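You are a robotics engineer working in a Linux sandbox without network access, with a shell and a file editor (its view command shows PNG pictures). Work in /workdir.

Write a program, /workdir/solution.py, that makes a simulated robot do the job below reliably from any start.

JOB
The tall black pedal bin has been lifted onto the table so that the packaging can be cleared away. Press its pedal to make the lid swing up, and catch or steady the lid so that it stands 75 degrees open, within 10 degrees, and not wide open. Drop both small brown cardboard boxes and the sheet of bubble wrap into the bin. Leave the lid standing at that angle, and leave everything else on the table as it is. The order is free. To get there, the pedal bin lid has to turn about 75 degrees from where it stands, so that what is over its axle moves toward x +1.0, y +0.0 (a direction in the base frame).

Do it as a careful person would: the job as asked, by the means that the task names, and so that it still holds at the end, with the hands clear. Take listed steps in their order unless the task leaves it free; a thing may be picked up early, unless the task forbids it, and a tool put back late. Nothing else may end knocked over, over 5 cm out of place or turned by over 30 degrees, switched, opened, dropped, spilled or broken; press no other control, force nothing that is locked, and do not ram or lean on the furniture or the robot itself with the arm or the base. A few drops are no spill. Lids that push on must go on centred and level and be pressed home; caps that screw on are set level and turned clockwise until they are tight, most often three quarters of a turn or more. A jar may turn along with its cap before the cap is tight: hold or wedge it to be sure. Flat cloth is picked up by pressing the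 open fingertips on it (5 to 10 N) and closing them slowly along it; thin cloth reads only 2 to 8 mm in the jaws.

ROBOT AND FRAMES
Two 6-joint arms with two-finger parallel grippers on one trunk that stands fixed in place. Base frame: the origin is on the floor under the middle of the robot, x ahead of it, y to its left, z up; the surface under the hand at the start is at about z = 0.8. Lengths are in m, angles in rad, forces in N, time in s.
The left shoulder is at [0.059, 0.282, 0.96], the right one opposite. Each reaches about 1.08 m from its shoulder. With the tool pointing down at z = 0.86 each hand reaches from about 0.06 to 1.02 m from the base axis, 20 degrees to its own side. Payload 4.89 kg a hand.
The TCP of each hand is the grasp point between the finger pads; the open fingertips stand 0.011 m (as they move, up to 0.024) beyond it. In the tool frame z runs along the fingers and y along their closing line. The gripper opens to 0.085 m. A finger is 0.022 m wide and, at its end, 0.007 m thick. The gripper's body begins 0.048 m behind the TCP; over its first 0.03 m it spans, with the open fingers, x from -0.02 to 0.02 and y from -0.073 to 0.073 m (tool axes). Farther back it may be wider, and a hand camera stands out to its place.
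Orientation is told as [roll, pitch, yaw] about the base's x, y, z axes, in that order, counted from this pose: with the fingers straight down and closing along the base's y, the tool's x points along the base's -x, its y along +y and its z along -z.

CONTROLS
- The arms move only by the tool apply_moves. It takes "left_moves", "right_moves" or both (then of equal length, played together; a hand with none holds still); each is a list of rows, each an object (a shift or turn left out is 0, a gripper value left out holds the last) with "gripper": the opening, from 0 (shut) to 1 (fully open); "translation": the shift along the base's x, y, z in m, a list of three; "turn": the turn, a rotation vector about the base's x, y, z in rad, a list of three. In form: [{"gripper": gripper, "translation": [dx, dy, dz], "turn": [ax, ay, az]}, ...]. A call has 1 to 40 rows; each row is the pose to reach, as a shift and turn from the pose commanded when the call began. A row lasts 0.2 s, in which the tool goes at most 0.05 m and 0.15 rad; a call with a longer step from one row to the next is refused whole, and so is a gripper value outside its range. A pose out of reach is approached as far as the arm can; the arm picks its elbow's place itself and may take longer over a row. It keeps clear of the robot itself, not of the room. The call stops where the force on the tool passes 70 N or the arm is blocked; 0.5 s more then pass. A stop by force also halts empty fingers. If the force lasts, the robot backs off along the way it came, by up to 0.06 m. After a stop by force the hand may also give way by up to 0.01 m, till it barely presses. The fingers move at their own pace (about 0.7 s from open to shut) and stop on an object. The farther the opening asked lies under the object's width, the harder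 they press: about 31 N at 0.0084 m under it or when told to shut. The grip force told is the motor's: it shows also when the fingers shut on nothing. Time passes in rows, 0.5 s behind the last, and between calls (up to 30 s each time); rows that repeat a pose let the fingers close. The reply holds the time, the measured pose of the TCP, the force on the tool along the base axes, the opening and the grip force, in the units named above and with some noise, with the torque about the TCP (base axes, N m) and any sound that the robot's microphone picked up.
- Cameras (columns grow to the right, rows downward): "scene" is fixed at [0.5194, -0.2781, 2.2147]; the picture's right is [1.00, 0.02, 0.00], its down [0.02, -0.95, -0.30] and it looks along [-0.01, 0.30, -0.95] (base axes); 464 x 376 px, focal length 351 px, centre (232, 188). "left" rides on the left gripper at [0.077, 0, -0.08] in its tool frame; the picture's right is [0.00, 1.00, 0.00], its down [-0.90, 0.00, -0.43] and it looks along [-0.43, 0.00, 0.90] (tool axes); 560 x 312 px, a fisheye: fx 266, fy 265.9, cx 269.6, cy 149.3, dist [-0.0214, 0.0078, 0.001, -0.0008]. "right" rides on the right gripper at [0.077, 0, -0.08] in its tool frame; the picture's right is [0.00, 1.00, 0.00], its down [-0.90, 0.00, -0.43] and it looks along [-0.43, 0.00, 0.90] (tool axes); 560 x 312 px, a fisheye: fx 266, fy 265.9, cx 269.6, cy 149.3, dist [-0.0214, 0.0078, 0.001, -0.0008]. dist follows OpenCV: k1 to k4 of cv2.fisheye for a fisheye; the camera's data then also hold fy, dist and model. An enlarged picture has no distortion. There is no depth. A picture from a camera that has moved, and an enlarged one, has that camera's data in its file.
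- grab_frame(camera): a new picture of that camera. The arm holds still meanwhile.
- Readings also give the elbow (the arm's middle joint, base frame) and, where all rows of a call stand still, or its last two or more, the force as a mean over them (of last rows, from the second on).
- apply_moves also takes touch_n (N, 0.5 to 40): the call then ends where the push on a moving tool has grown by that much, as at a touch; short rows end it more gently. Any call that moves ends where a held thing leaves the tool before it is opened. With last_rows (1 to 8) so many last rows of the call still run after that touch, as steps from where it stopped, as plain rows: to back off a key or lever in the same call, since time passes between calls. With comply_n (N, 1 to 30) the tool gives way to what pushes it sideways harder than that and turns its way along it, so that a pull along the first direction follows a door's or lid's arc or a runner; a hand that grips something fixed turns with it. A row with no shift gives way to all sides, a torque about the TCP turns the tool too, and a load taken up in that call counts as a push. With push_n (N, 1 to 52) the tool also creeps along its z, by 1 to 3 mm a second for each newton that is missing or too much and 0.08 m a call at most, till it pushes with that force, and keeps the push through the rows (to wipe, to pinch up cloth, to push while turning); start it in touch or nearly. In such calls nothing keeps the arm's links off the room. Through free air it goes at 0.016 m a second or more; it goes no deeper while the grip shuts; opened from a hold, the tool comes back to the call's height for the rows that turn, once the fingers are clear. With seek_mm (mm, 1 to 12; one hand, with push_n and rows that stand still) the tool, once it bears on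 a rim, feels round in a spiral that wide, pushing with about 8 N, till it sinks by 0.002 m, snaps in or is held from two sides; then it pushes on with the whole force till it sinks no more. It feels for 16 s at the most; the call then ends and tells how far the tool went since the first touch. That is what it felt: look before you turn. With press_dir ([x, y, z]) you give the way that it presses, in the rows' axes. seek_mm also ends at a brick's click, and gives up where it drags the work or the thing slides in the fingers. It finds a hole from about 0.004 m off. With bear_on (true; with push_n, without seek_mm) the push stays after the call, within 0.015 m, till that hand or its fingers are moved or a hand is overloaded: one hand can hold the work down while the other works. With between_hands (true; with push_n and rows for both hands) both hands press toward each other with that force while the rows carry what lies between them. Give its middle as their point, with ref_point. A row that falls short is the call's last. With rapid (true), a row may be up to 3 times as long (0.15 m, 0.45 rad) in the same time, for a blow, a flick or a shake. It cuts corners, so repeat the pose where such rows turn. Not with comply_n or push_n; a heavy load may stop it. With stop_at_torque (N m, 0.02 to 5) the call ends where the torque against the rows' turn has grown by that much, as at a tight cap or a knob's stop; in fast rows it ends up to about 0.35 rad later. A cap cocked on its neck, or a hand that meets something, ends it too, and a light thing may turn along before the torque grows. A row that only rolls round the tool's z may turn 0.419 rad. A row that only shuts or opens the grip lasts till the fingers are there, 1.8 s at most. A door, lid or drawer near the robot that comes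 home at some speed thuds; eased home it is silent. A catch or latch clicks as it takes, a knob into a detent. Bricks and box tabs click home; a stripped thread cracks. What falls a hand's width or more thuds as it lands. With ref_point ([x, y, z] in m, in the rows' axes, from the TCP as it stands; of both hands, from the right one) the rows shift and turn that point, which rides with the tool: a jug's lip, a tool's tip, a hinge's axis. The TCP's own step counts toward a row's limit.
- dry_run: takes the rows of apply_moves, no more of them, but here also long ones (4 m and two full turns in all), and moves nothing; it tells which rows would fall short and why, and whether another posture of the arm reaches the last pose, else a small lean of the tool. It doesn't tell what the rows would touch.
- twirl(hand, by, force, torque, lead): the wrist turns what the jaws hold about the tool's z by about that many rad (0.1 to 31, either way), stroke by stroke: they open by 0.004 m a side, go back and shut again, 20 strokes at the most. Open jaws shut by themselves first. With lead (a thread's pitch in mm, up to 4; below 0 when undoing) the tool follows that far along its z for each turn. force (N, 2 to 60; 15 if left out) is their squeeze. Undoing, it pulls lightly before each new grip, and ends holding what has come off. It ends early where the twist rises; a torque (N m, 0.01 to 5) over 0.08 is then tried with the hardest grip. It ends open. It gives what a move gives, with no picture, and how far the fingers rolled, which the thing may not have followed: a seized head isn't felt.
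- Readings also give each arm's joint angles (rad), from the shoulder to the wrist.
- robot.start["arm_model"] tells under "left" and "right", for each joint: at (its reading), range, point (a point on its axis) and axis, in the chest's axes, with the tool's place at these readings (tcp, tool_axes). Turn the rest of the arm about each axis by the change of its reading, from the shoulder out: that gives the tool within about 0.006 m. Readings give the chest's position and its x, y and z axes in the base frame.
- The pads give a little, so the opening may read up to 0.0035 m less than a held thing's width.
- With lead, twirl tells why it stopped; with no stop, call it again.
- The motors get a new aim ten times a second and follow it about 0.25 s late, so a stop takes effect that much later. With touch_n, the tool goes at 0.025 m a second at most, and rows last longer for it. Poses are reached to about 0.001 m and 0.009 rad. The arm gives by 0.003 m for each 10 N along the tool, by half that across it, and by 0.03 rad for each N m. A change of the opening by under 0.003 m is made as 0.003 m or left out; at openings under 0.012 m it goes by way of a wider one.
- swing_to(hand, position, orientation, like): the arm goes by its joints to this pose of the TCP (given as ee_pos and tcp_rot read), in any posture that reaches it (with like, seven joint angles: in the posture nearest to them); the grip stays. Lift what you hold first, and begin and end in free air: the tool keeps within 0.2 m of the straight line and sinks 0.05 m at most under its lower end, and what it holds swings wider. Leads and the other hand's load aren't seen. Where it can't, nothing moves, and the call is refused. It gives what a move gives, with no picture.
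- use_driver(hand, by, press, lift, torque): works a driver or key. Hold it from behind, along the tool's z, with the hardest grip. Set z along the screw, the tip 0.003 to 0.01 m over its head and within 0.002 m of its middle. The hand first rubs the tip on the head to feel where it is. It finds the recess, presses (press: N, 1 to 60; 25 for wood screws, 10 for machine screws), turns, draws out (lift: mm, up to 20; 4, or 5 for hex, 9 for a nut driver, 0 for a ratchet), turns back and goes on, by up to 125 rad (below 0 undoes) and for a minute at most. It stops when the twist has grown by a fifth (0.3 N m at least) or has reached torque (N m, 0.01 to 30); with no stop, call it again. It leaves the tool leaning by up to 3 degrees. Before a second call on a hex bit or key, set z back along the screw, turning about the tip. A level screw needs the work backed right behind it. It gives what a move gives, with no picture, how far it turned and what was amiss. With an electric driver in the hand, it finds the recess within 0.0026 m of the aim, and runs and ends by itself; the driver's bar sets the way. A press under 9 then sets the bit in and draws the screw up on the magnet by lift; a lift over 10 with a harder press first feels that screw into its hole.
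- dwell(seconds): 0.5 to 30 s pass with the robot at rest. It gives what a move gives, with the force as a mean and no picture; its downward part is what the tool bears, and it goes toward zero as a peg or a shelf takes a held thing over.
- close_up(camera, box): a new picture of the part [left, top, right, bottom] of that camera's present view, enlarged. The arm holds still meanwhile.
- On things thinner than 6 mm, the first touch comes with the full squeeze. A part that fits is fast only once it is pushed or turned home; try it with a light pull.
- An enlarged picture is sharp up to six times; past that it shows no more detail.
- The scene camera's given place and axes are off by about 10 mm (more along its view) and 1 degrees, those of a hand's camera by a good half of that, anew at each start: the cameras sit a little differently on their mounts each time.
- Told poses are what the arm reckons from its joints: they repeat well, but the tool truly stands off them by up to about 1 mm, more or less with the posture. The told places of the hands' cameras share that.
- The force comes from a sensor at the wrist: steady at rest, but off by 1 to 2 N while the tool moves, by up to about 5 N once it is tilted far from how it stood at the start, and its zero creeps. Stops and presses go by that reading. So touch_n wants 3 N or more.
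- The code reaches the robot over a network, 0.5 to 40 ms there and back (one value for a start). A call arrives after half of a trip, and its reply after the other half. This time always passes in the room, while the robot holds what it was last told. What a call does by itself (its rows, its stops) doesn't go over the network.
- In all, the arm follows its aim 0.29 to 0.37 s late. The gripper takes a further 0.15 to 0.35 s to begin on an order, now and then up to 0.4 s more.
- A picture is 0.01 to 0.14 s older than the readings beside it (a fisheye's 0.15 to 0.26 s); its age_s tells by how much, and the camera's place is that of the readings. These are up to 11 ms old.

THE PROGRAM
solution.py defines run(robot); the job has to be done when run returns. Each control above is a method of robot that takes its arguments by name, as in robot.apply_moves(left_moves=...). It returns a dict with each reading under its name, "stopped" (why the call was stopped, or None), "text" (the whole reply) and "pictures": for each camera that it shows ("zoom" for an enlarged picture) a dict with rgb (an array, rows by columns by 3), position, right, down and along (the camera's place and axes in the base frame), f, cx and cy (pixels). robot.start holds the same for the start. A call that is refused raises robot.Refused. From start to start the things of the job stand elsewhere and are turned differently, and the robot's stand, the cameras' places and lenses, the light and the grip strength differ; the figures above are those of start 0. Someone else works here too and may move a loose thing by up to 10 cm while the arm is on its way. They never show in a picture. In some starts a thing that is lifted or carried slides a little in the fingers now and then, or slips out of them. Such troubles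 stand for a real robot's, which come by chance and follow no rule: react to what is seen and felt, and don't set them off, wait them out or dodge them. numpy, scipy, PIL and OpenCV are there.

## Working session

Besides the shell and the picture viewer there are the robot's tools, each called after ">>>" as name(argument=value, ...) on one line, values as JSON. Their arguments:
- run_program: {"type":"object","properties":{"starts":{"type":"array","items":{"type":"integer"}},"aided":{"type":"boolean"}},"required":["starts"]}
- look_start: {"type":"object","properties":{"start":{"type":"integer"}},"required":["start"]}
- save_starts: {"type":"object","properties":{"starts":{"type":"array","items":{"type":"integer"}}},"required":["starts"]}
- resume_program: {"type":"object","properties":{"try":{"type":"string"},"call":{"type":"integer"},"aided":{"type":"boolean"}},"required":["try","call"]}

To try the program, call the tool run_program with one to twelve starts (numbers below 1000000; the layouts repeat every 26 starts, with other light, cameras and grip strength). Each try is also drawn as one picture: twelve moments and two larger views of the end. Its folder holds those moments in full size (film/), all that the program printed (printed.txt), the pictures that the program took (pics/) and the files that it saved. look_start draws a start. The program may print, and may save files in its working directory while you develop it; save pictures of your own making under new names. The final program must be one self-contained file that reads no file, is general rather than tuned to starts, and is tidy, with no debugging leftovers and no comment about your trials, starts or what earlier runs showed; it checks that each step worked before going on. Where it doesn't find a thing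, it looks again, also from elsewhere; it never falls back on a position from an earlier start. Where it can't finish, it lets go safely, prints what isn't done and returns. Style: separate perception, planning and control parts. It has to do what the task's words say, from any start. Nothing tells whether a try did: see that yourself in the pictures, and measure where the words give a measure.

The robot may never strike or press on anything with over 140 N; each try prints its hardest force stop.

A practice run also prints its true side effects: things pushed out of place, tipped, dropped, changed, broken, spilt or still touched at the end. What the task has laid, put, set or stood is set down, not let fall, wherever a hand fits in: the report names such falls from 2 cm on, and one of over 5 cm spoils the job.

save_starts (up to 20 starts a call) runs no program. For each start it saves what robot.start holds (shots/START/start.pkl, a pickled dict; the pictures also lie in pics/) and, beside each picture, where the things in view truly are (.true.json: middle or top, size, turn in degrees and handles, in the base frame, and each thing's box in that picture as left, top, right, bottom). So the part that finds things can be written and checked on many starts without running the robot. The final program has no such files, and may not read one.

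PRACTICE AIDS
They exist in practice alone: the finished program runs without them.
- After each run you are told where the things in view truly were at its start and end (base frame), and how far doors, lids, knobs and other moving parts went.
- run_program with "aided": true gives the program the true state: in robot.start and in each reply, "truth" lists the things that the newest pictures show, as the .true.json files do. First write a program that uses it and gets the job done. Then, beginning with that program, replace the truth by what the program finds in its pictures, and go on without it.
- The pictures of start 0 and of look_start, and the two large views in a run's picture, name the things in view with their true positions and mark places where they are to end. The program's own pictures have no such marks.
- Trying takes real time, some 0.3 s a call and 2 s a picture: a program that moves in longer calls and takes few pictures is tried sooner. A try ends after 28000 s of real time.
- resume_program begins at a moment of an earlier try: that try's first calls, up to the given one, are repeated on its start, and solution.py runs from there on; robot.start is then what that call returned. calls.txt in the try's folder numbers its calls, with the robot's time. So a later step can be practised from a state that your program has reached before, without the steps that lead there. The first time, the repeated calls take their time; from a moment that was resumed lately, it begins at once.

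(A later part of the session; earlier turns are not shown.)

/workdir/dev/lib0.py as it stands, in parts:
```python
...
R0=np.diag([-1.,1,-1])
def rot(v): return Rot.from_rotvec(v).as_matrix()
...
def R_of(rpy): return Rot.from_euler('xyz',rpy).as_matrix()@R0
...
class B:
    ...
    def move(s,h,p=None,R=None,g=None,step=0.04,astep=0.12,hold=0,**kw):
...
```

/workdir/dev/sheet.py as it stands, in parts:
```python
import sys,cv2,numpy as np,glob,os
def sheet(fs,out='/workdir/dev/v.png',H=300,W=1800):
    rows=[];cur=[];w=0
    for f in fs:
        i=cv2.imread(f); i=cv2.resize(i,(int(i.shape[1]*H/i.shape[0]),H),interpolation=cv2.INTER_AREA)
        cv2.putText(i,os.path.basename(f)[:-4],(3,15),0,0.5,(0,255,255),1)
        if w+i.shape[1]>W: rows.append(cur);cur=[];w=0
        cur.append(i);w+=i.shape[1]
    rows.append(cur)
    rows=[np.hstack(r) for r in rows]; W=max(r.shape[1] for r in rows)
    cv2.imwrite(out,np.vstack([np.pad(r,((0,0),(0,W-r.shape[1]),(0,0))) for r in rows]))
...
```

>>> run_program(starts=[0], aided=true)

```text
start 0: the program ran to its end; ended at 106 s after 69 calls; force stops 0; side effects: none; picture: runs/006_start0/film.png
truly, at the start (base frame, m): pedal middle [0.58, 0.22, 0.839], turned to -0.0 degrees (shut 0.0, open 6.0); pedal bin lid middle [0.729, 0.22, 1.163], turned to -0.0 degrees (shut 0.0, open 94.0); tamper box middle [0.737, -0.317, 0.834], turned 180.0 degrees; pedal bin middle [0.73, 0.22, 0.972], turned -90.0 degrees; bubble wrap middle [0.694, -0.019, 0.803], its own corners [[0.645, 0.078, 0.809], [0.647, -0.117, 0.809], [0.753, -0.12, 0.803], [0.745, 0.079, 0.803]], 100% lying open; basket box middle [0.308, -0.055, 0.832], turned 59.0 degrees; brew lever middle [0.647, 0.62, 1.048], turned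 to -0.0 degrees (shut 0.0, open 62.0); tamper cap middle [0.61, -0.43, 0.858], turned -90.0 degrees; espresso cup middle [0.575, 0.41, 0.828], turned 180.0 degrees; tamper box lid middle [0.737, -0.321, 0.868], turned to -0.0 degrees (shut 0.0, open 150.0); coffee tamper middle [0.61, -0.43, 0.831], turned -90.0 degrees
truly, at the end (base frame, m): pedal middle [0.58, 0.22, 0.839], turned to -0.0 degrees (shut 0.0, open 6.0); pedal bin lid middle [0.852, 0.22, 1.276], turned to 82.0 degrees (shut 0.0, open 94.0); tamper box middle [0.732, -0.259, 0.834], turned -173.0 degrees; pedal bin middle [0.73, 0.22, 0.972], turned -90.0 degrees; bubble wrap middle [0.694, -0.019, 0.803], its own corners [[0.645, 0.078, 0.809], [0.647, -0.117, 0.809], [0.753, -0.12, 0.803], [0.745, 0.079, 0.803]], 100% lying open; basket box middle [0.308, -0.055, 0.832], turned 59.0 degrees; brew lever middle [0.647, 0.62, 1.048], turned to -0.0 degrees (shut 0.0, open 62.0); tamper cap middle [0.614, -0.426, 0.858], turned -87.0 degrees
truly, parts that move: pedal turns from 0 (shut) to 6 (open) degrees: -0 at the start, -0 to 6.5 on the way, -0 at the end; pedal bin lid turns from 0 (shut) to 94 (open) degrees: -0 at the start, -0 to 82 on the way, 82 at the end; brew lever turns from 0 (shut) to 62 (open) degrees: -0 at the start, -0 to -0 on the way, -0 at the end; tamper box lid turns from 0 (shut) to 150 (open) degrees: -0 at the start, -0 to -0 on the way, -0 at the end; basket box lid turns from 0 (shut) to 150 (open) degrees: -0 at the start, -0 to -0 on the way, -0 at the end; steam wand turns from 0 (shut) to 55 (open) degrees: -0 at the start, -0 to -0 on the way, -0 at the end; kitchen scale tare button slides from 0 (shut) to 2 (open) mm: -0 at the start, -0 to -0 on the way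, -0 at the end
 F [-0.1, 0.2, 0.4] gap 0.0512 ped -0.0 lid 82.0 bin [0.73, 0.22, 0.972] 0 []
0.0
lifted t 64.7 p [0.3348, -0.535, 1.2988] F [-0.2, 0.1, -0.3] gap 0.0512 ped -0.0 lid 82.0 bin [0.73, 0.22, 0.972] 0 []
in t 71.5 p [0.7315, -0.2596, 1.1288] F [-0.8, 0.3, 0.0] gap 0.0512 ped -0.0 lid 82.0 bin [0.73, 0.22, 0.972] 0 []
rel t 73.6 p [0.7315, -0.2596, 1.1287] F [-0.6, 0.3, 0.0] gap 0.0853 ped -0.0 lid 82.0 bin [0.73, 0.22, 0.972] 0 []
{'name': 'basket box', 'centre': [0.308, -0.055, 0.832], 'size': [0.068, 0.068, 0.064], 'yaw': 59.0, 'tilt': 0, 'foot_top_z': [0.8, 0.864]}
STOP stopped in row 6 (right hand): the force on the tool changed by as much as was asked; the commanded pose now lies on the row's line, as far along as the tool got
touch t 84.5 p [0.7111, -0.4992, 0.8163] F [-0.4, 0.3, 1.1] gap 0.0853 ped -0.0 lid 82.0 bin [0.73, 0.22, 0.972] 0 []
pinch t 90.3 p [0.7107, -0.4986, 0.8235] F [-2.2, 0.1, 7.1] gap 0.0 ped -0.0 lid 82.0 bin [0.73, 0.22, 0.972] 0 []
time: 90.3
left_ee_pos: [0.2995, 0.45, 1.2498]
left_tcp_rot: [-0.002, -0.006, -0.003]
left_wrist_force: [0.7, 0.0, -0.2]
left_mean force: [0.49, 0.21, -0.38]
left_wrist_torque: [0.0, 0.09, 0.0]
left_finger_gap: 0.0
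left_finger_force: 25.4
left_joint angles: [-0.717, -0.616, 0.0, 1.696, 1.082, 1.566, -0.721]
left_elbow: [-0.1212, 0.2528, 1.307]
right_ee_pos: [0.7107, -0.4986, 0.8235]
right_tcp_rot: [0.0, -0.007, -0.714]
right_wrist_force: [-2.2, 0.1, 7.1]
right_mean force: [-3.15, -2.11, 7.43]
right_wrist_torque: [0.11, 0.01, 0.04]
right_finger_gap: 0.0
right_finger_force: 24.6
right_joint angles: [-0.325, 0.592, 0.0, 1.665, 2.262, 1.573, 0.389]
right_elbow: [0.2871, -0.4891, 1.3129]
right joints allow a turn about the tool's z of: [2.618, -3.316]
chest position: [-0.0003, 0.0001, 0.96]
chest axes: [[1.0, 0.0, 0.0002], [0.0, 1.0, -0.0001], [-0.0002, 0.0001, 1.0]]
lifted t 94.2 p [0.7107, -0.4987, 1.2975] F [-0.2, 0.4, 0.1] gap 0.0 ped -0.0 lid 82.0 bin [0.73, 0.22, 0.972] 0 []
in t 98.5 p [0.7064, -0.1697, 1.1258] F [-0.6, 0.5, 0.2] gap 0.0 ped -0.0 lid 82.0 bin [0.73, 0.22, 0.972] 0 []
rel t 101.2 p [0.7065, -0.1698, 1.1257] F [-0.3, 0.1, 0.3] gap 0.0853 ped -0.0 lid 82.0 bin [0.73, 0.22, 0.972] 0 []
{'name': 'bubble wrap', 'centre': [0.694, -0.019, 0.803], 'corners': [[0.753, -0.12, 0.803], [0.745, 0.079, 0.803], [0.645, 0.078, 0.809], [0.647, -0.117, 0.809]], 'top_z': 0.809, 'own_corners': [[0.645, 0.078, 0.809], [0.647, -0.117, 0.809], [0.753, -0.12, 0.803], [0.745, 0.079, 0.803]], 'lies_open': 1.0}
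```

```bash
cd /workdir; head -14 runs/006_start0/printed.txt | cut -c1-200; head -24 runs/006_start0/calls.txt | tr '\n' ';'
```

```text
 t 8.6 p [0.5676, 0.2197, 0.8414] F [-1.3, 0.0, 12.4] gap 0.0 ped 6.5 lid 68.2 bin [0.73, 0.22, 0.972] 0 ['heard: click']
 t 14.4 p [0.7312, 0.2089, 1.3305] F [-3.4, 1.5, 0.4] gap 0.0 ped 6.5 lid 68.2 bin [0.73, 0.22, 0.972] 0 []
 t 19.9 p [0.7988, 0.2086, 1.3531] F [-3.4, 1.5, 0.4] gap 0.0 ped 6.5 lid 82.0 bin [0.73, 0.22, 0.972] 0 []
 t 22.7 p [0.5668, 0.2198, 0.889] F [-0.1, -0.3, -1.4] gap 0.0 ped -0.0 lid 82.0 bin [0.73, 0.22, 0.972] 0 []
 t 24.2 p [0.7265, 0.2094, 1.3245] F [-3.6, 1.6, 0.7] gap 0.0 ped -0.0 lid 82.0 bin [0.73, 0.22, 0.972] 0 []
 t 28.5 p [0.2994, 0.4498, 1.25] F [0.3, 0.2, -0.1] gap 0.0 ped -0.0 lid 82.0 bin [0.73, 0.22, 0.972] 0 []
grip t 39.8 p [0.7366, -0.3172, 0.8352] F [-0.1, 0.3, 1.7] gap 0.0703 ped -0.0 lid 82.0 bin [0.73, 0.22, 0.972] 0 []
29.3
lifted t 43.7 p [0.7372, -0.3168, 1.2993] F [-0.4, -0.1, -0.1] gap 0.0703 ped -0.0 lid 82.0 bin [0.73, 0.22, 0.972] 0 []
in t 46.5 p [0.7318, -0.2599, 1.1283] F [-0.4, 0.4, 0.3] gap 0.0699 ped -0.0 lid 82.0 bin [0.73, 0.22, 0.972] 0 []
rel t 48.6 p [0.7319, -0.2599, 1.1281] F [-0.3, 0.5, 0.5] gap 0.0853 ped -0.0 lid 82.0 bin [0.73, 0.22, 0.972] 0 ['heard: thud']
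{'name': 'tamper box', 'centre': [0.732, -0.259, 0.834], 'size': [0.068, 0.066, 0.068], 'yaw': -173.0, 'tilt': 0, 'foot_top_z': [0.8, 0.868]}
grip t 60.7 p [0.3346, -0.5349, 0.8331] F [-0.1, 0.2, 0.4] gap 0.0512 ped -0.0 lid 82.0 bin [0.73, 0.22, 0.972] 0 []
0.0
1 1.7 s apply_moves;2 3.5 s apply_moves;3 4.6 s apply_moves;4 8.6 s apply_moves;5 8.6 s grab_frame;6 11.8 s apply_moves;7 14.4 s apply_moves;8 19.9 s apply_moves;9 22.7 s apply_moves;10 24.2 s apply_moves;11 26.2 s apply_moves;12 28.5 s apply_moves;13 31.5 s apply_moves;14 34.4 s apply_moves;15 35.6 s apply_moves;16 35.6 s grab_frame;17 37.5 s apply_moves;18 37.5 s grab_frame;19 39.8 s apply_moves;20 43.7 s apply_moves;21 43.7 s grab_frame;22 43.7 s close_up;23 44.8 s apply_moves;24 46.5 s apply_moves;
```

View /workdir/runs/006_start0/film.png

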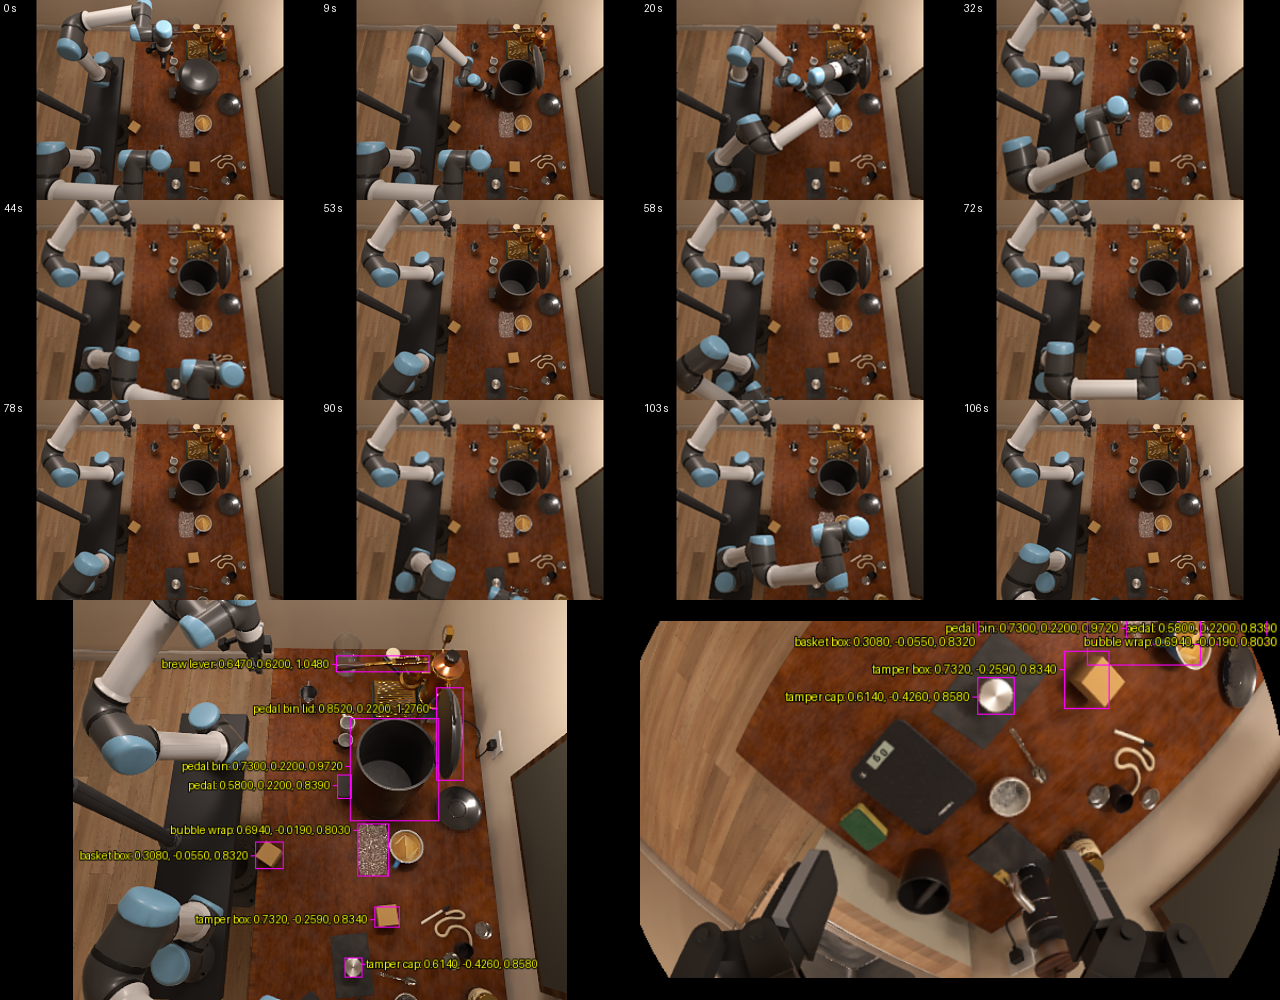

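```bash
cd /workdir; cat > dev/e4.py <<'E'
def run(robot):
    b=B(robot) if 'right_ee_pos' in robot.start else None
    h='right'
    print(b.cmd[h])
    r=b.move(h,[0.705,0.22,1.3],rot([0,0,0.8])@R0)
    print(r['stopped'],r['text'])
E
cat dev/lib0.py dev/e4.py > solution.py
```

```text
(no output)
```

>>> resume_program(try="006_start0", call=20, aided=true)

```text
start 0: the program ran to its end; ended at 45 s after 1 calls; force stops 0; side effects: tamper box is still touched; tamper box lid is still touched; picture: runs/007_start0/film.png
truly, at the start (base frame, m): pedal middle [0.58, 0.22, 0.839], turned to -0.0 degrees (shut 0.0, open 6.0); pedal bin lid middle [0.729, 0.22, 1.163], turned to -0.0 degrees (shut 0.0, open 94.0); tamper box middle [0.737, -0.317, 0.834], turned 180.0 degrees; pedal bin middle [0.73, 0.22, 0.972], turned -90.0 degrees; bubble wrap middle [0.694, -0.019, 0.803], its own corners [[0.645, 0.078, 0.809], [0.647, -0.117, 0.809], [0.753, -0.12, 0.803], [0.745, 0.079, 0.803]], 100% lying open; basket box middle [0.308, -0.055, 0.832], turned 59.0 degrees; brew lever middle [0.647, 0.62, 1.048], turned to -0.0 degrees (shut 0.0, open 62.0); tamper cap middle [0.61, -0.43, 0.858], turned -90.0 degrees; espresso cup middle [0.575, 0.41, 0.828], turned 180.0 degrees; tamper box lid middle [0.737, -0.321, 0.868], turned to -0.0 degrees (shut 0.0, open 150.0); coffee tamper middle [0.61, -0.43, 0.831], turned -90.0 degrees
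truly, at the end (base frame, m): pedal middle [0.58, 0.22, 0.839], turned to -0.0 degrees (shut 0.0, open 6.0); pedal bin lid middle [0.852, 0.22, 1.276], turned to 82.0 degrees (shut 0.0, open 94.0); tamper box middle [0.732, -0.26, 1.296], turned -175.0 degrees; pedal bin middle [0.73, 0.22, 0.972], turned -90.0 degrees; bubble wrap middle [0.694, -0.019, 0.803], its own corners [[0.645, 0.078, 0.809], [0.647, -0.117, 0.809], [0.753, -0.12, 0.803], [0.745, 0.079, 0.803]], 100% lying open; basket box middle [0.308, -0.055, 0.832], turned 59.0 degrees; tamper box lid middle [0.732, -0.264, 1.33], turned to -0.0 degrees (shut 0.0, open 150.0); brew lever middle [0.647, 0.62, 1.048], turned to -0.0 degrees (shut 0.0, open 62.0)
truly, parts that move: pedal turns from 0 (shut) to 6 (open) degrees: -0 at the start, -0 to 6.5 on the way, -0 at the end; pedal bin lid turns from 0 (shut) to 94 (open) degrees: -0 at the start, -0 to 82 on the way, 82 at the end; brew lever turns from 0 (shut) to 62 (open) degrees: -0 at the start, -0 to -0 on the way, -0 at the end; tamper box lid turns from 0 (shut) to 150 (open) degrees: -0 at the start, -0 to -0 on the way, -0 at the end; basket box lid turns from 0 (shut) to 150 (open) degrees: -0 at the start, -0 to -0 on the way, -0 at the end; steam wand turns from 0 (shut) to 55 (open) degrees: -0 at the start, -0 to -0 on the way, -0 at the end
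(array([ 0.737 , -0.3168,  1.2993]), array([[-0.999996  , -0.00199599, -0.00200399],
       [-0.00199999,  0.99999601,  0.00199599],
       [ 0.002     ,  0.00199999, -0.999996  ]]))
None time: 44.9
left_ee_pos: [0.2999, 0.4498, 1.2496]
left_tcp_rot: [-0.002, -0.004, -0.003]
left_wrist_force: [0.2, -0.7, 0.0]
left_wrist_torque: [0.1, 0.03, 0.01]
left_finger_gap: 0.0
left_finger_force: 25.3
left_joint angles: [-0.717, -0.616, 0.0, 1.696, 1.082, 1.566, -0.721]
left_elbow: [-0.121, 0.2531, 1.3071]
right_ee_pos: [0.7315, -0.2595, 1.298]
right_tcp_rot: [0.003, -0.005, 0.084]
right_wrist_force: [-0.1, 0.1, 0.0]
right_wrist_torque: [0.01, -0.02, 0.01]
right_finger_gap: 0.0703
right_finger_force: 28.8
right_joint angles: [0.038, 0.771, 0.0, 0.021, 0.798, 1.566, -0.045]
right_elbow: [0.3559, -0.4021, 1.264]
right hand out of reach, approached as far as the arm can: row 2 (row 2: joint 3 at its end (1 is at the shoulder); short by 0.02 m and 0.035 rad)
right joints allow a turn about the tool's z of: [2.967, -2.967]
chest position: [0.0, -0.0, 0.96]
chest axes: [[1.0, 0.0001, -0.0001], [-0.0001, 1.0, 0.0], [0.0001, 0.0, 1.0]]
```

```bash
cd /workdir; cat > dev/e5.py <<'E'
import pickle
def frame(z,xhint):
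    z=np.array(z,float); z/=np.linalg.norm(z); x=np.array(xhint,float); x=x-z*(x@z); x/=np.linalg.norm(x)
    return np.c_[x,np.cross(z,x),z]
def camR(look):
    C=frame(look,[0,0,-1])   # x=down, z=along
    return C@rot([0,np.arctan2(0.43,0.9),0])@np.diag([-1,-1,1]) if False else None
def run(robot):
    b=B(robot); out=[]
    def shot(r,n): out.append((n,list(r['pictures'].values())[0],dict(b.last,pictures=None)))
    b.move('left',[0.40,0.12,1.15],R0,hold=2)
    # right hand looks along +y at the left hand; camera on top
    Rr=frame([0,np.cos(.445),np.sin(.445)],[0,0,1])
    b.move('right',[0.40,-0.3,1.2],rot([0,0,-1.57])@R0)
    b.move('right',[0.40,-0.25,1.22],Rr,hold=2); print(b.last['text'])
    shot(robot.close_up(camera='right',box=[150,20,390,260]),'side')
    b.move('left',None,rot([0,0,1.57])@R0,hold=2)
    shot(robot.close_up(camera='right',box=[150,20,390,260]),'front')
    b.move('left',g=0,hold=5)
    shot(robot.close_up(camera='right',box=[150,20,390,260]),'closed')
    pickle.dump(out,open('hand.pkl','wb'))
E
cat dev/lib0.py dev/e5.py > solution.py
```

```text
(no output)
```

>>> run_program(starts=[0])

```text
start 0: the program ran to its end; ended at 17 s after 8 calls; force stops 0; side effects: none; picture: runs/008_start0/film.png
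truly, at the start (base frame, m): pedal middle [0.58, 0.22, 0.839], turned to -0.0 degrees (shut 0.0, open 6.0); pedal bin lid middle [0.729, 0.22, 1.163], turned to -0.0 degrees (shut 0.0, open 94.0); tamper box middle [0.737, -0.317, 0.834], turned 180.0 degrees; pedal bin middle [0.73, 0.22, 0.972], turned -90.0 degrees; bubble wrap middle [0.694, -0.019, 0.803], its own corners [[0.645, 0.078, 0.809], [0.647, -0.117, 0.809], [0.753, -0.12, 0.803], [0.745, 0.079, 0.803]], 100% lying open; basket box middle [0.308, -0.055, 0.832], turned 59.0 degrees; brew lever middle [0.647, 0.62, 1.048], turned to -0.0 degrees (shut 0.0, open 62.0); tamper cap middle [0.61, -0.43, 0.858], turned -90.0 degrees; espresso cup middle [0.575, 0.41, 0.828], turned 180.0 degrees; tamper box lid middle [0.737, -0.321, 0.868], turned to -0.0 degrees (shut 0.0, open 150.0); coffee tamper middle [0.61, -0.43, 0.831], turned -90.0 degrees
truly, at the end (base frame, m): pedal middle [0.58, 0.22, 0.839], turned to -0.0 degrees (shut 0.0, open 6.0); pedal bin lid middle [0.729, 0.22, 1.163], turned to -0.0 degrees (shut 0.0, open 94.0); tamper box middle [0.737, -0.317, 0.834], turned 180.0 degrees; pedal bin middle [0.73, 0.22, 0.972], turned -90.0 degrees; bubble wrap middle [0.694, -0.019, 0.803], its own corners [[0.645, 0.078, 0.809], [0.647, -0.117, 0.809], [0.753, -0.12, 0.803], [0.745, 0.079, 0.803]], 100% lying open; basket box middle [0.308, -0.055, 0.832], turned 59.0 degrees; basket box lid middle [0.304, -0.053, 0.864], turned to -0.0 degrees (shut 0.0, open 150.0)
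truly, parts that move: pedal turns from 0 (shut) to 6 (open) degrees: -0 at the start, -0 to -0 on the way, -0 at the end; pedal bin lid turns from 0 (shut) to 94 (open) degrees: -0 at the start, -0 to -0 on the way, -0 at the end; brew lever turns from 0 (shut) to 62 (open) degrees: -0 at the start, -0 to -0 on the way, -0 at the end; tamper box lid turns from 0 (shut) to 150 (open) degrees: -0 at the start, -0 to -0 on the way, -0 at the end; basket box lid turns from 0 (shut) to 150 (open) degrees: -0 at the start, -0 to -0 on the way, -0 at the end
time: 10.2
left_ee_pos: [0.3999, 0.1202, 1.1499]
left_tcp_rot: [0.0, -0.002, 0.0]
left_wrist_force: [0.1, 0.6, -0.5]
left_mean force: [0.1, 0.48, -0.49]
left_wrist_torque: [-0.09, 0.03, 0.01]
left_finger_gap: 0.0853
left_finger_force: 0.0
left_joint angles: [0.422, -0.14, 0.0, 1.682, 1.545, 1.571, 0.422]
left_elbow: [0.003, 0.438, 1.3811]
right_ee_pos: [0.4002, -0.2497, 1.2204]
right_tcp_rot: [3.138, 1.122, 1.566]
right_wrist_force: [-5.5, 6.1, -1.1]
right_mean force: [-5.73, 6.29, -0.83]
right_wrist_torque: [0.6, 0.26, -0.81]
right_finger_gap: 0.0853
right_finger_force: 0.0
right_joint angles: [-0.541, 0.103, 0.0, 1.986, -0.234, 0.686, -0.628]
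right_elbow: [0.1011, -0.436, 1.3832]
right joints allow a turn about the tool's z of: [3.665, -2.443]
chest position: [-0.0001, -0.0, 0.96]
chest axes: [[1.0, 0.0, 0.0], [0.0, 1.0, 0.0], [0.0, 0.0, 1.0]]
```

```bash
cd /workdir; mkdir -p src; cat > dev/ov.py <<'E'
import pickle,numpy as np,cv2,sys
sys.path.insert(0,'dev')
from lib0 import *
D=pickle.load(open('runs/008_start0/hand.pkl','rb'))
ims=[]
for n,p,l in D:
    im=cv2.resize(p['rgb'][...,::-1],None,fx=1.15,fy=1.15); im=(255*(im/255.)**0.6).astype(np.uint8)
    P=np.array(l['left_ee_pos']);R=R_of(l['left_tcp_rot'])
    def pr(v):
        d=P+R@v-p['position']; return (int(1.15*(p['cx']+p['f']*(d@p['right'])/(d@p['along']))),int(1.15*(p['cy']+p['f']*(d@p['down'])/(d@p['along']))))
    ax=np.array([1,0,0.]) if n=='side' else np.array([0,1.,0])
    for a in np.arange(-0.12,0.121,0.02):
        for z in np.arange(-0.18,0.041,0.02):
            cv2.circle(im,pr(ax*a+[0,0,z]),3 if abs(a)<1e-6 or abs(z)<1e-6 else 1,(0,255,0),-1)
    cv2.putText(im,'+',pr(ax*0.13),0,1,(0,0,255),2)
    ims.append(im)
cv2.imwrite('dev/v.png',np.hstack(ims))
E
ls runs/008_start0; python3 dev/ov.py
```

```text
calls.txt
film
film.png
hand.pkl
pics
printed.txt
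solution.py
```

View /workdir/dev/v.png

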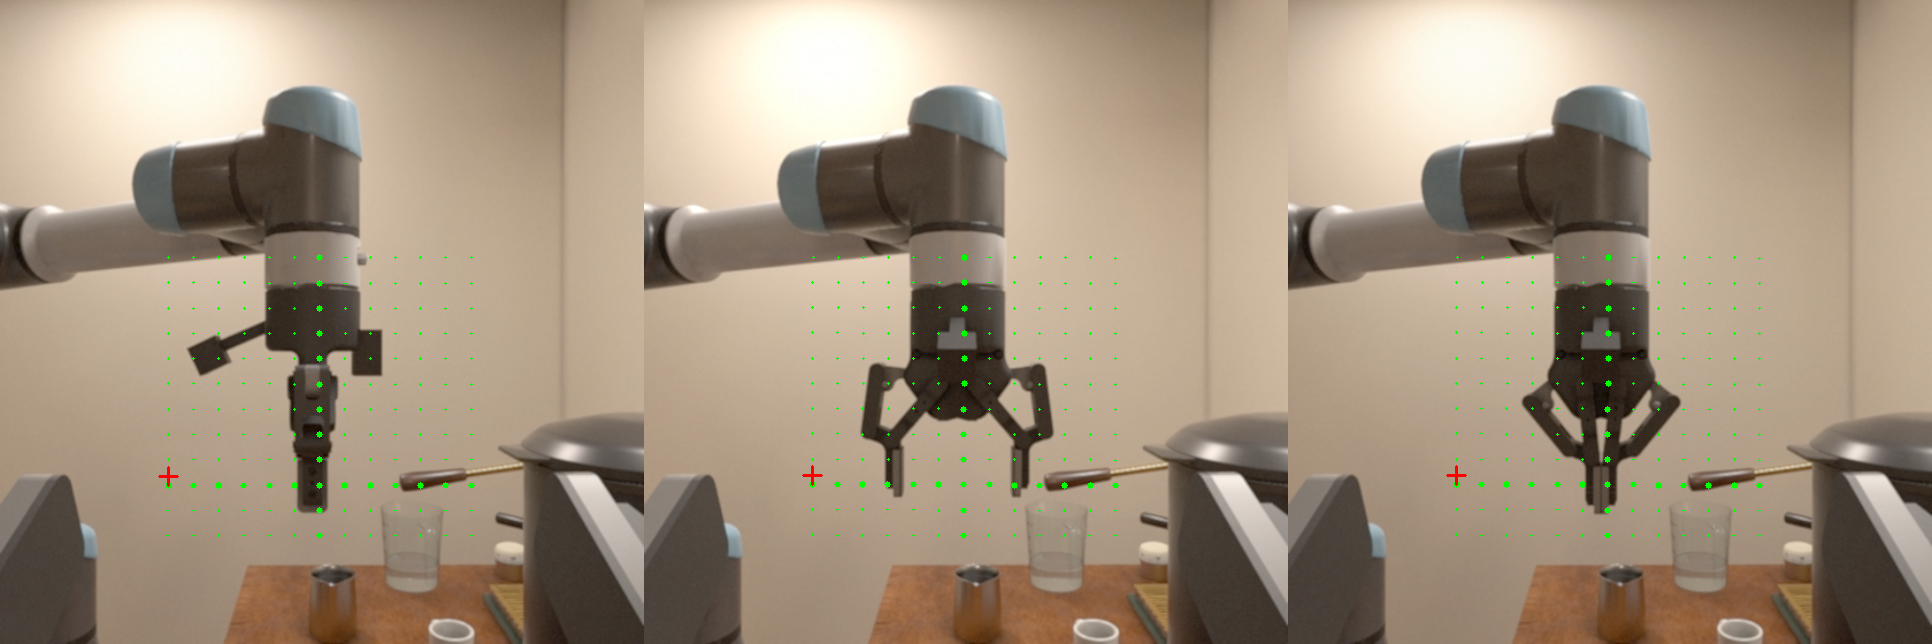

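```bash
cd /workdir; cat > src/10_geometry.py <<'E'
# ======================================================================
# Geometry helpers
# ======================================================================

UP = np.array([0.0, 0.0, 1.0])
TOOL_DOWN = np.diag([-1.0, 1.0, -1.0])


def rotation(vector):
    return Rotation.from_rotvec(vector).as_matrix()


def rotation_vector(matrix):
    return Rotation.from_matrix(matrix).as_rotvec()


def heading(angle):
    """Level unit vector at this angle from the base's x."""
    return np.array([np.cos(angle), np.sin(angle), 0.0])


def tool_axes(yaw=0.0, tilt=0.0, toward=0.0):
    """Axes of a tool that points down, is turned by yaw and then tips its fingers toward a heading."""
    return rotation(tilt * np.cross(heading(toward), UP)) @ rotation(yaw * UP) @ TOOL_DOWN


def at_height(point, z):
    return np.array([point[0], point[1], z])


def wrapped(angle, period=2 * np.pi):
    return (angle + period / 2) % period - period / 2
E
cat > src/30_kin.py <<'E'
# ======================================================================
# Planning: the arms' kinematics and shape
# ======================================================================

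JOINTS = [0, 1, 3, 4, 5, 6]       # the readings hold one more entry, which never moves

# Spheres (x, y, z, radius) in the tool frame.
HAND_BODY = [(0, 0, -0.275, 0.043), (0, 0, -0.24, 0.043), (0, 0, -0.205, 0.042), (0, 0, -0.17, 0.042),
             (0, 0, -0.145, 0.040), (0, 0, -0.12, 0.040), (0.082, 0, -0.10, 0.022), (0.055, 0, -0.115, 0.013),
             (-0.042, 0, -0.105, 0.023), (0, 0.02, -0.08, 0.027), (0, -0.02, -0.08, 0.027)]
FINGER_OPEN = [(0, 0.058, -0.08, 0.021), (0, 0.058, -0.05, 0.021), (0, 0.05, -0.022, 0.013), (0, 0.048, 0.0, 0.011)]
FINGER_SHUT = [(0, 0.043, -0.068, 0.022), (0, 0.025, -0.04, 0.020), (0, 0.006, -0.012, 0.013), (0, 0.002, 0.013, 0.011)]


def hand_shape(opening, load=None):
    """Spheres of a hand whose jaws are this far open (0 to 1), with the spheres of what it holds."""
    finger = opening * np.array(FINGER_OPEN) + (1 - opening) * np.array(FINGER_SHUT)
    parts = [HAND_BODY, finger, finger * [1, -1, 1, 1]]
    return np.vstack(parts if load is None else parts + [load])


class Arm:
    """A six-joint arm in the posture with the elbow up. The left one is the right one's mirror image."""

    def __init__(self, name, start):
        model = start["arm_model"][name]
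        point = np.array(model["point"])[JOINTS]
        axis = np.array(model["axis"])[JOINTS]
        self.name = name
        self.mirror = np.array([1.0, -1.0 if name == "left" else 1.0, 1.0])
        self.base = (point[0] + start["chest position"]) * self.mirror
        self.upper_arm = np.linalg.norm(np.cross(point[2] - point[1], axis[1]))
        self.forearm = np.linalg.norm(np.cross(point[3] - point[2], axis[1]))
        self.offset = abs((point[4] - point[0]) @ axis[1])
        self.wrist = abs((point[5] - point[3]) @ axis[4])
        self.tool = abs((np.array(model["tcp"]) - point[4]) @ axis[5])
        self.low, self.high = (np.array(model["range"])[JOINTS] + [0.08, -0.08]).T
        self.low[2] = 0.25                        # keep off the stretched elbow ...
        self.low[4], self.high[4] = 0.4, 2.7      # ... and the stretched wrist

    def _chain(self, q):
        """Joint centres, sideways direction and tool axes for postures q (n by 6), before mirroring."""
        sin, cos = np.sin(q)[..., None], np.cos(q)[..., None]
        ahead = cos[:, 0] * [1, 0, 0] + sin[:, 0] * [0, 1, 0]
        side = cos[:, 0] * [0, 1, 0] - sin[:, 0] * [1, 0, 0]

        def leaning(angle):
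            return np.sin(angle)[:, None] * ahead + np.cos(angle)[:, None] * UP

        pitch = q[:, 1] + q[:, 2] - q[:, 3]
        out, up = leaning(pitch + np.pi / 2), leaning(pitch)
        elbow = self.base + self.upper_arm * leaning(q[:, 1])
        wrist = elbow + self.forearm * leaning(q[:, 1] + q[:, 2])
        z = cos[:, 4] * side - sin[:, 4] * up
        across = sin[:, 4] * side + cos[:, 4] * up
        x = sin[:, 5] * across - cos[:, 5] * out
        y = cos[:, 5] * across + sin[:, 5] * out
        tcp = wrist + self.offset * side + self.wrist * out + self.tool * z
        return elbow, wrist, side, out, tcp, np.stack([x, y, z], axis=-1)

    def _mirrored(self, axes):
        return axes * self.mirror[:, None] * self.mirror

    def forward(self, q):
        """Tool positions and axes for the postures q."""
        *_, tcp, axes = self._chain(np.atleast_2d(q))
        return tcp * self.mirror, self._mirrored(axes)

    def inverse(self, position, axes):
        """Postures (n by 6) for these tool poses, and which of them the arm can take."""
        axes = self._mirrored(np.reshape(axes, (-1, 3, 3)))
        x, z = axes[..., 0], axes[..., 2]
        centre = np.atleast_2d(position) * self.mirror - self.tool * z - self.base
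        x, z = np.broadcast_to(x, centre.shape), np.broadcast_to(z, centre.shape)
        distance = np.maximum(np.hypot(centre[:, 0], centre[:, 1]), self.offset)
        pan = np.arctan2(centre[:, 1], centre[:, 0]) - np.arcsin(self.offset / distance)
        ahead = np.stack([np.cos(pan), np.sin(pan), 0 * pan], axis=1)
        side = np.cross(UP, ahead)
        bend = np.arccos(np.clip((z * side).sum(1), -1, 1))
        pitch = np.arctan2(-(z * ahead).sum(1), -z[:, 2])
        out = np.cos(pitch)[:, None] * ahead - np.sin(pitch)[:, None] * UP
        wrist = centre - self.wrist * out
        reach, height = (wrist * ahead).sum(1), wrist[:, 2]
        a, b = self.upper_arm, self.forearm
        elbow = np.arccos(np.clip((reach ** 2 + height ** 2 - a * a - b * b) / (2 * a * b), -1, 1))
        lift = np.arctan2(reach, height) - np.arctan2(b * np.sin(elbow), a + b * np.cos(elbow))
        middle = (self.low[3] + self.high[3]) / 2
        flex = wrapped(lift + elbow - pitch - middle) + middle
        roll = np.arctan2((x * np.cross(z, -out)).sum(1), -(x * out).sum(1))
        q = np.stack([pan, lift, elbow, flex, bend, roll], axis=1)
        return q, self.allows(q) & (distance > self.offset + 0.05)

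    def allows(self, q):
        return ((q >= self.low) & (q <= self.high)).all(-1)

    def spheres(self, q, hand):
        """Centres (n by m by 3) and radii of the spheres that cover the arm and then the hand."""
        elbow, wrist, side, out, tcp, axes = self._chain(np.atleast_2d(q))
        base = np.broadcast_to(self.base, elbow.shape)
        shifted = self.offset * side
        links = [(base + shifted, elbow + shifted, 7, 0.062),
                 (elbow + 0.04 * side, elbow + 0.16 * side, 3, 0.068),
                 (elbow, wrist, 8, 0.048),
                 (wrist - 0.02 * side, wrist + shifted, 4, 0.046),
                 (wrist + shifted - 0.02 * out, wrist + shifted + 0.05 * out, 2, 0.046)]
        centres = [(a + (b - a) * t) * self.mirror for a, b, n, _ in links for t in np.linspace(0, 1, n)]
        radii = [radius for *_, n, radius in links for _ in range(n)]
        on_hand = (tcp * self.mirror)[:, None] + hand[:, :3] @ self._mirrored(axes).transpose(0, 2, 1)
        return np.concatenate([np.stack(centres, axis=1), on_hand], axis=1), np.r_[radii, hand[:, 3]]
E
cat > src/00_head.py <<'E'
import itertools
from dataclasses import dataclass

import cv2
import numpy as np
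from scipy import ndimage, optimize
from scipy.spatial.transform import Rotation

E
cat > dev/t_kin.py <<'E'
import pickle,glob
for f in ('00_head','10_geometry','30_kin'): exec(open(f'/workdir/src/{f}.py').read())
def R_of(rpy): return Rotation.from_euler('xyz',rpy).as_matrix()@TOOL_DOWN
for s in (0,4,9,21,25):
    d=pickle.load(open(f'/workdir/shots/{s}/start.pkl','rb'))
    for h in('left','right'):
        A=Arm(h,d); q=np.array(d[h+'_joint angles'])[JOINTS]
        p,R=A.forward(q); qq,ok=A.inverse(d[h+'_ee_pos'],R_of(d[h+'_tcp_rot']))
        print(s,h,q,d[h+'_tcp_rot'],np.round(p[0]-d[h+'_ee_pos'],4),np.round(np.linalg.norm(rotation_vector(R[0]@R_of(d[h+'_tcp_rot']).T)),4),np.abs(qq-q).max().round(3),ok)
print(A.__dict__)
d=pickle.load(open(f'/workdir/shots/0/start.pkl','rb'))
for n,p,l in pickle.load(open('/workdir/runs/008_start0/hand.pkl','rb')):
    for h in('left','right'):
        A=Arm(h,d); q=np.array(l[h+'_joint angles'])[JOINTS]
        p,R=A.forward(q); qq,ok=A.inverse(l[h+'_ee_pos'],R_of(l[h+'_tcp_rot']))
        print(h,np.round(p[0]-l[h+'_ee_pos'],4),np.round(np.linalg.norm(rotation_vector(R[0]@R_of(l[h+'_tcp_rot']).T)),4),np.abs(qq-q).max().round(3),ok)
print(tool_axes(0,0.4,0).round(2))
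E
python3 dev/t_kin.py
```

```text
0 left [ 0.009 -0.066  1.41   1.346  1.571  0.009] [0.0, -0.002, 0.0] [0.0001 0.     0.0002] 0.0002 0.001 [ True]
0 right [ 0.009 -0.066  1.412  1.347  1.573  0.009] [-0.002, 0.0, 0.0] [-0.0001 -0.0004  0.0003] 0.001 0.001 [ True]
4 left [0.168 0.112 0.201 0.312 1.573 0.168] [0.001, 0.0, 0.0] [ 0.      0.0001 -0.0005] 0.0015 0.008 [False]
4 right [ 0.009 -0.065  1.412  1.346  1.571  0.009] [0.0, 0.0, 0.0] [-0.0002 -0.0003 -0.0005] 0.001 0.001 [ True]
9 left [0.209 0.206 0.049 0.255 1.569 0.208] [-0.002, 0.0, 0.0] [-0.0005 -0.0002  0.0001] 0.0011 0.012 [False]
9 right [ 0.009 -0.068  1.414  1.346  1.571  0.009] [0.0, 0.0, 0.0] [-0.0005 -0.0002 -0.0003] 0.0002 0.002 [ True]
21 left [ 0.009 -0.066  1.412  1.347  1.571  0.009] [0.0, 0.0, 0.0] [-0.0003 -0.0003  0.    ] 0.001 0.001 [ True]
21 right [0.18  0.133 0.175 0.307 1.571 0.18 ] [0.0, -0.002, 0.0] [ 0.0009  0.0002 -0.0007] 0.003 0.002 [False]
25 left [0.194 0.162 0.126 0.288 1.571 0.194] [0.0, 0.0, 0.0] [-0.0002  0.      0.0003] 0.0002 0.008 [False]
25 right [ 0.009 -0.066  1.412  1.346  1.571  0.009] [0.0, 0.0, 0.0] [ 0.0002 -0.0001 -0.    ] 0.0002 0.0 [ True]
{'name': 'right', 'mirror': array([1., 1., 1.]), 'base': array([ 0.0602, -0.42  ,  0.9601]), 'upper_arm': np.float64(0.4250524519873988), 'forearm': np.float64(0.3919246574898038), 'offset': np.float64(0.1340257), 'wrist': np.float64(0.10002113000000004), 'tool': np.float64(0.24203012000000004), 'low': array([-2.88706, -1.57806,  0.25   , -1.07192,  0.4    , -2.97433]), 'high': array([2.88706, 1.87477, 2.78234, 4.68475, 2.7    , 2.97433])}
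left [0.0003 0.0001 0.0005] 0.0013 0.001 [ True]
right [ 0.0001  0.     -0.    ] 0.0018 0.001 [ True]
left [0.0002 0.0002 0.0007] 0.002 0.001 [ True]
right [ 0.      0.     -0.0003] 0.0013 0.001 [ True]
left [0.0002 0.0002 0.0007] 0.002 0.001 [ True]
right [ 0.      0.     -0.0003] 0.0013 0.001 [ True]
[[-0.92  0.    0.39]
 [ 0.    1.    0.  ]
 [-0.39  0.   -0.92]]
```

```bash
cd /workdir; cat > dev/lib1.py <<'E'
import pickle
def R_of(rpy): return Rotation.from_euler('xyz',rpy).as_matrix()@TOOL_DOWN
class Dev:
    def __init__(s,robot):
        s.r=robot; s.last=dict(robot.start); s.arm={h:Arm(h,robot.start) for h in('left','right')}; s.out=[]
        s.truth={t['name']:t for t in robot.start.get('truth',[])}
        for c,p in robot.start['pictures'].items(): s.out.append(dict(tag='start',cam=c,pic=p,state=s.st(),truth=dict(s.truth)))
    def st(s): return {k:v for k,v in s.last.items() if k not in('pictures','truth','text')}
    def upd(s,r):
        s.last.update(r); s.truth.update({t['name']:t for t in r.get('truth',[])}); return r
    def q(s,h): return np.array(s.last[h+'_joint angles'])[JOINTS]
    def pose(s,h): return np.array(s.last[h+'_ee_pos']),R_of(s.last[h+'_tcp_rot'])
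    def rows(s,tr,g=None,hold=2,**kw):
        n=len(next(iter(tr.values()))[0]); base={h:s.pose(h) for h in tr}
        idx=list(range(n))+[n-1]*hold
        for i in range(0,len(idx),40):
            ch=idx[i:i+40]; a={}
            for h,(P,R) in tr.items():
                a[h+'_moves']=[{'translation':list(P[j]-base[h][0]),'turn':list(rotation_vector(R[j]@base[h][1].T)),**({} if g is None else {'gripper':g})} for j in ch]
                base[h]=(P[ch[-1]],R[ch[-1]])
            r=s.upd(s.r.apply_moves(**a,**kw))
            odd=[l for l in r['text'].split('\n') if 'reach' in l or 'heard' in l]
            if odd: print(odd)
            if r['stopped']: print('STOP',r['stopped']); break
        return r
    def joint(s,goals,g=None,hold=2):
        qs={}
        for h,(p,R) in goals.items():
            q,ok=s.arm[h].inverse(p,R); assert ok[0],(h,p,q); qs[h]=q[0]
        n=2
        while True:
            t=np.linspace(0,1,n+1)[:,None]; tr={h:s.arm[h].forward(s.q(h)+(qs[h]-s.q(h))*t) for h in qs}
            if all(np.linalg.norm(np.diff(P,axis=0),axis=1).max()<0.045 and max(np.linalg.norm(rotation_vector(R[i+1]@R[i].T)) for i in range(n))<0.135 for P,R in tr.values()): break
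            n+=1
        return s.rows({h:(P[1:],R[1:]) for h,(P,R) in tr.items()},g,hold)
    def line(s,h,p,R=None,g=None,step=0.04,hold=0,**kw):
        p0,R0=s.pose(h); p=p0 if p is None else np.array(p); R=R0 if R is None else R; w=rotation_vector(R@R0.T)
        n=max(1,int(np.ceil(max(np.linalg.norm(p-p0)/step,np.linalg.norm(w)/0.12)))); t=np.arange(1,n+1)[:,None]/n
        return s.rows({h:(p0+(p-p0)*t,rotation(w*t)@R0)},g,hold,**kw)
    def shot(s,tag,cam,box=None):
        r=s.upd(s.r.grab_frame(camera=cam) if box is None else s.r.close_up(camera=cam,box=[int(v) for v in box]))
        p=list(r['pictures'].values())[0]
        s.out.append(dict(tag=tag,cam=cam,pic=p,state=s.st(),truth=dict(s.truth))); return p
    def zoom(s,tag,pt,half):
        p=s.r.start['pictures']['scene']; d=np.array(pt)-p['position']; z=d@p['along']
        u,v=p['cx']+p['f']*(d@p['right'])/z,p['cy']+p['f']*(d@p['down'])/z; a=half*p['f']/z; H,W=p['rgb'].shape[:2]
        return s.shot(tag,'scene',[max(0,u-a*1.234),max(0,v-a),min(W,u+a*1.234),min(H,v+a)])
    def save(s,n='data.pkl'): pickle.dump(s.out,open(n,'wb'))
    def log(s,h,tag=''):
        l=s.last; print(tag,'t',l['time'],'p',l[h+'_ee_pos'],'F',l[h+'_wrist_force'],'gap',l[h+'_finger_gap'],l[h+'_finger_force'],'lid',s.truth['pedal bin lid']['now'])
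E
cat > dev/e6.py <<'E'
def run(robot):
    b=Dev(robot)
    def both(x,y,z,yaw,tilt=0): b.joint({'right':(np.array([x,-y,z]),tool_axes(yaw,tilt,yaw)),'left':(np.array([x,y,z]),tool_axes(-yaw,tilt,-yaw))})
    def hands(t): b.shot(t,'left'); b.shot(t,'right')
    both(0.58,0.24,1.24,1.3); hands('v1')
    both(0.42,0.22,1.24,-0.7); hands('v2')
    both(0.30,0.2,1.10,0.3); hands('v3')
    both(0.22,0.5,1.2,0.7); hands('park')
    b.shot('park','scene')
    H,W=376,464
    for x in (0,1):
        for y in (0,1): b.shot('tile','scene',[x*W//2,y*H//2,(x+1)*W//2,(y+1)*H//2])
    c=np.array(b.truth['pedal bin']['centre']); b.zoom('bin',c+[0,0,0.1],0.26)
    b.joint({'right':(np.array([0.45,-0.3,1.15]),tool_axes())})
    for n in ('tamper box','basket box','bubble wrap'):
        t=b.truth[n]; p=at_height(t['centre'],0.95); yaw=np.radians((t.get('yaw',0)+45)%90-45)
        R=tool_axes(yaw,0.25 if p[0]>0.85 else 0,0.2)
        b.line('right',[min(p[0],0.8)-0.02,min(p[1],-0.1),1.05],R)
        p[1]=min(p[1],c[1]-0.24); 
        if p[0]>0.85: p[0]-=0.03
        b.line('right',p,R,hold=2); b.shot(n,'right')
        b.line('right',[min(p[0],0.8)-0.02,min(p[1],-0.1),1.05],R)
    b.save()
E
cat src/00_head.py src/10_geometry.py src/30_kin.py dev/lib1.py dev/e6.py > solution.py
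```

```text
(no output)
```

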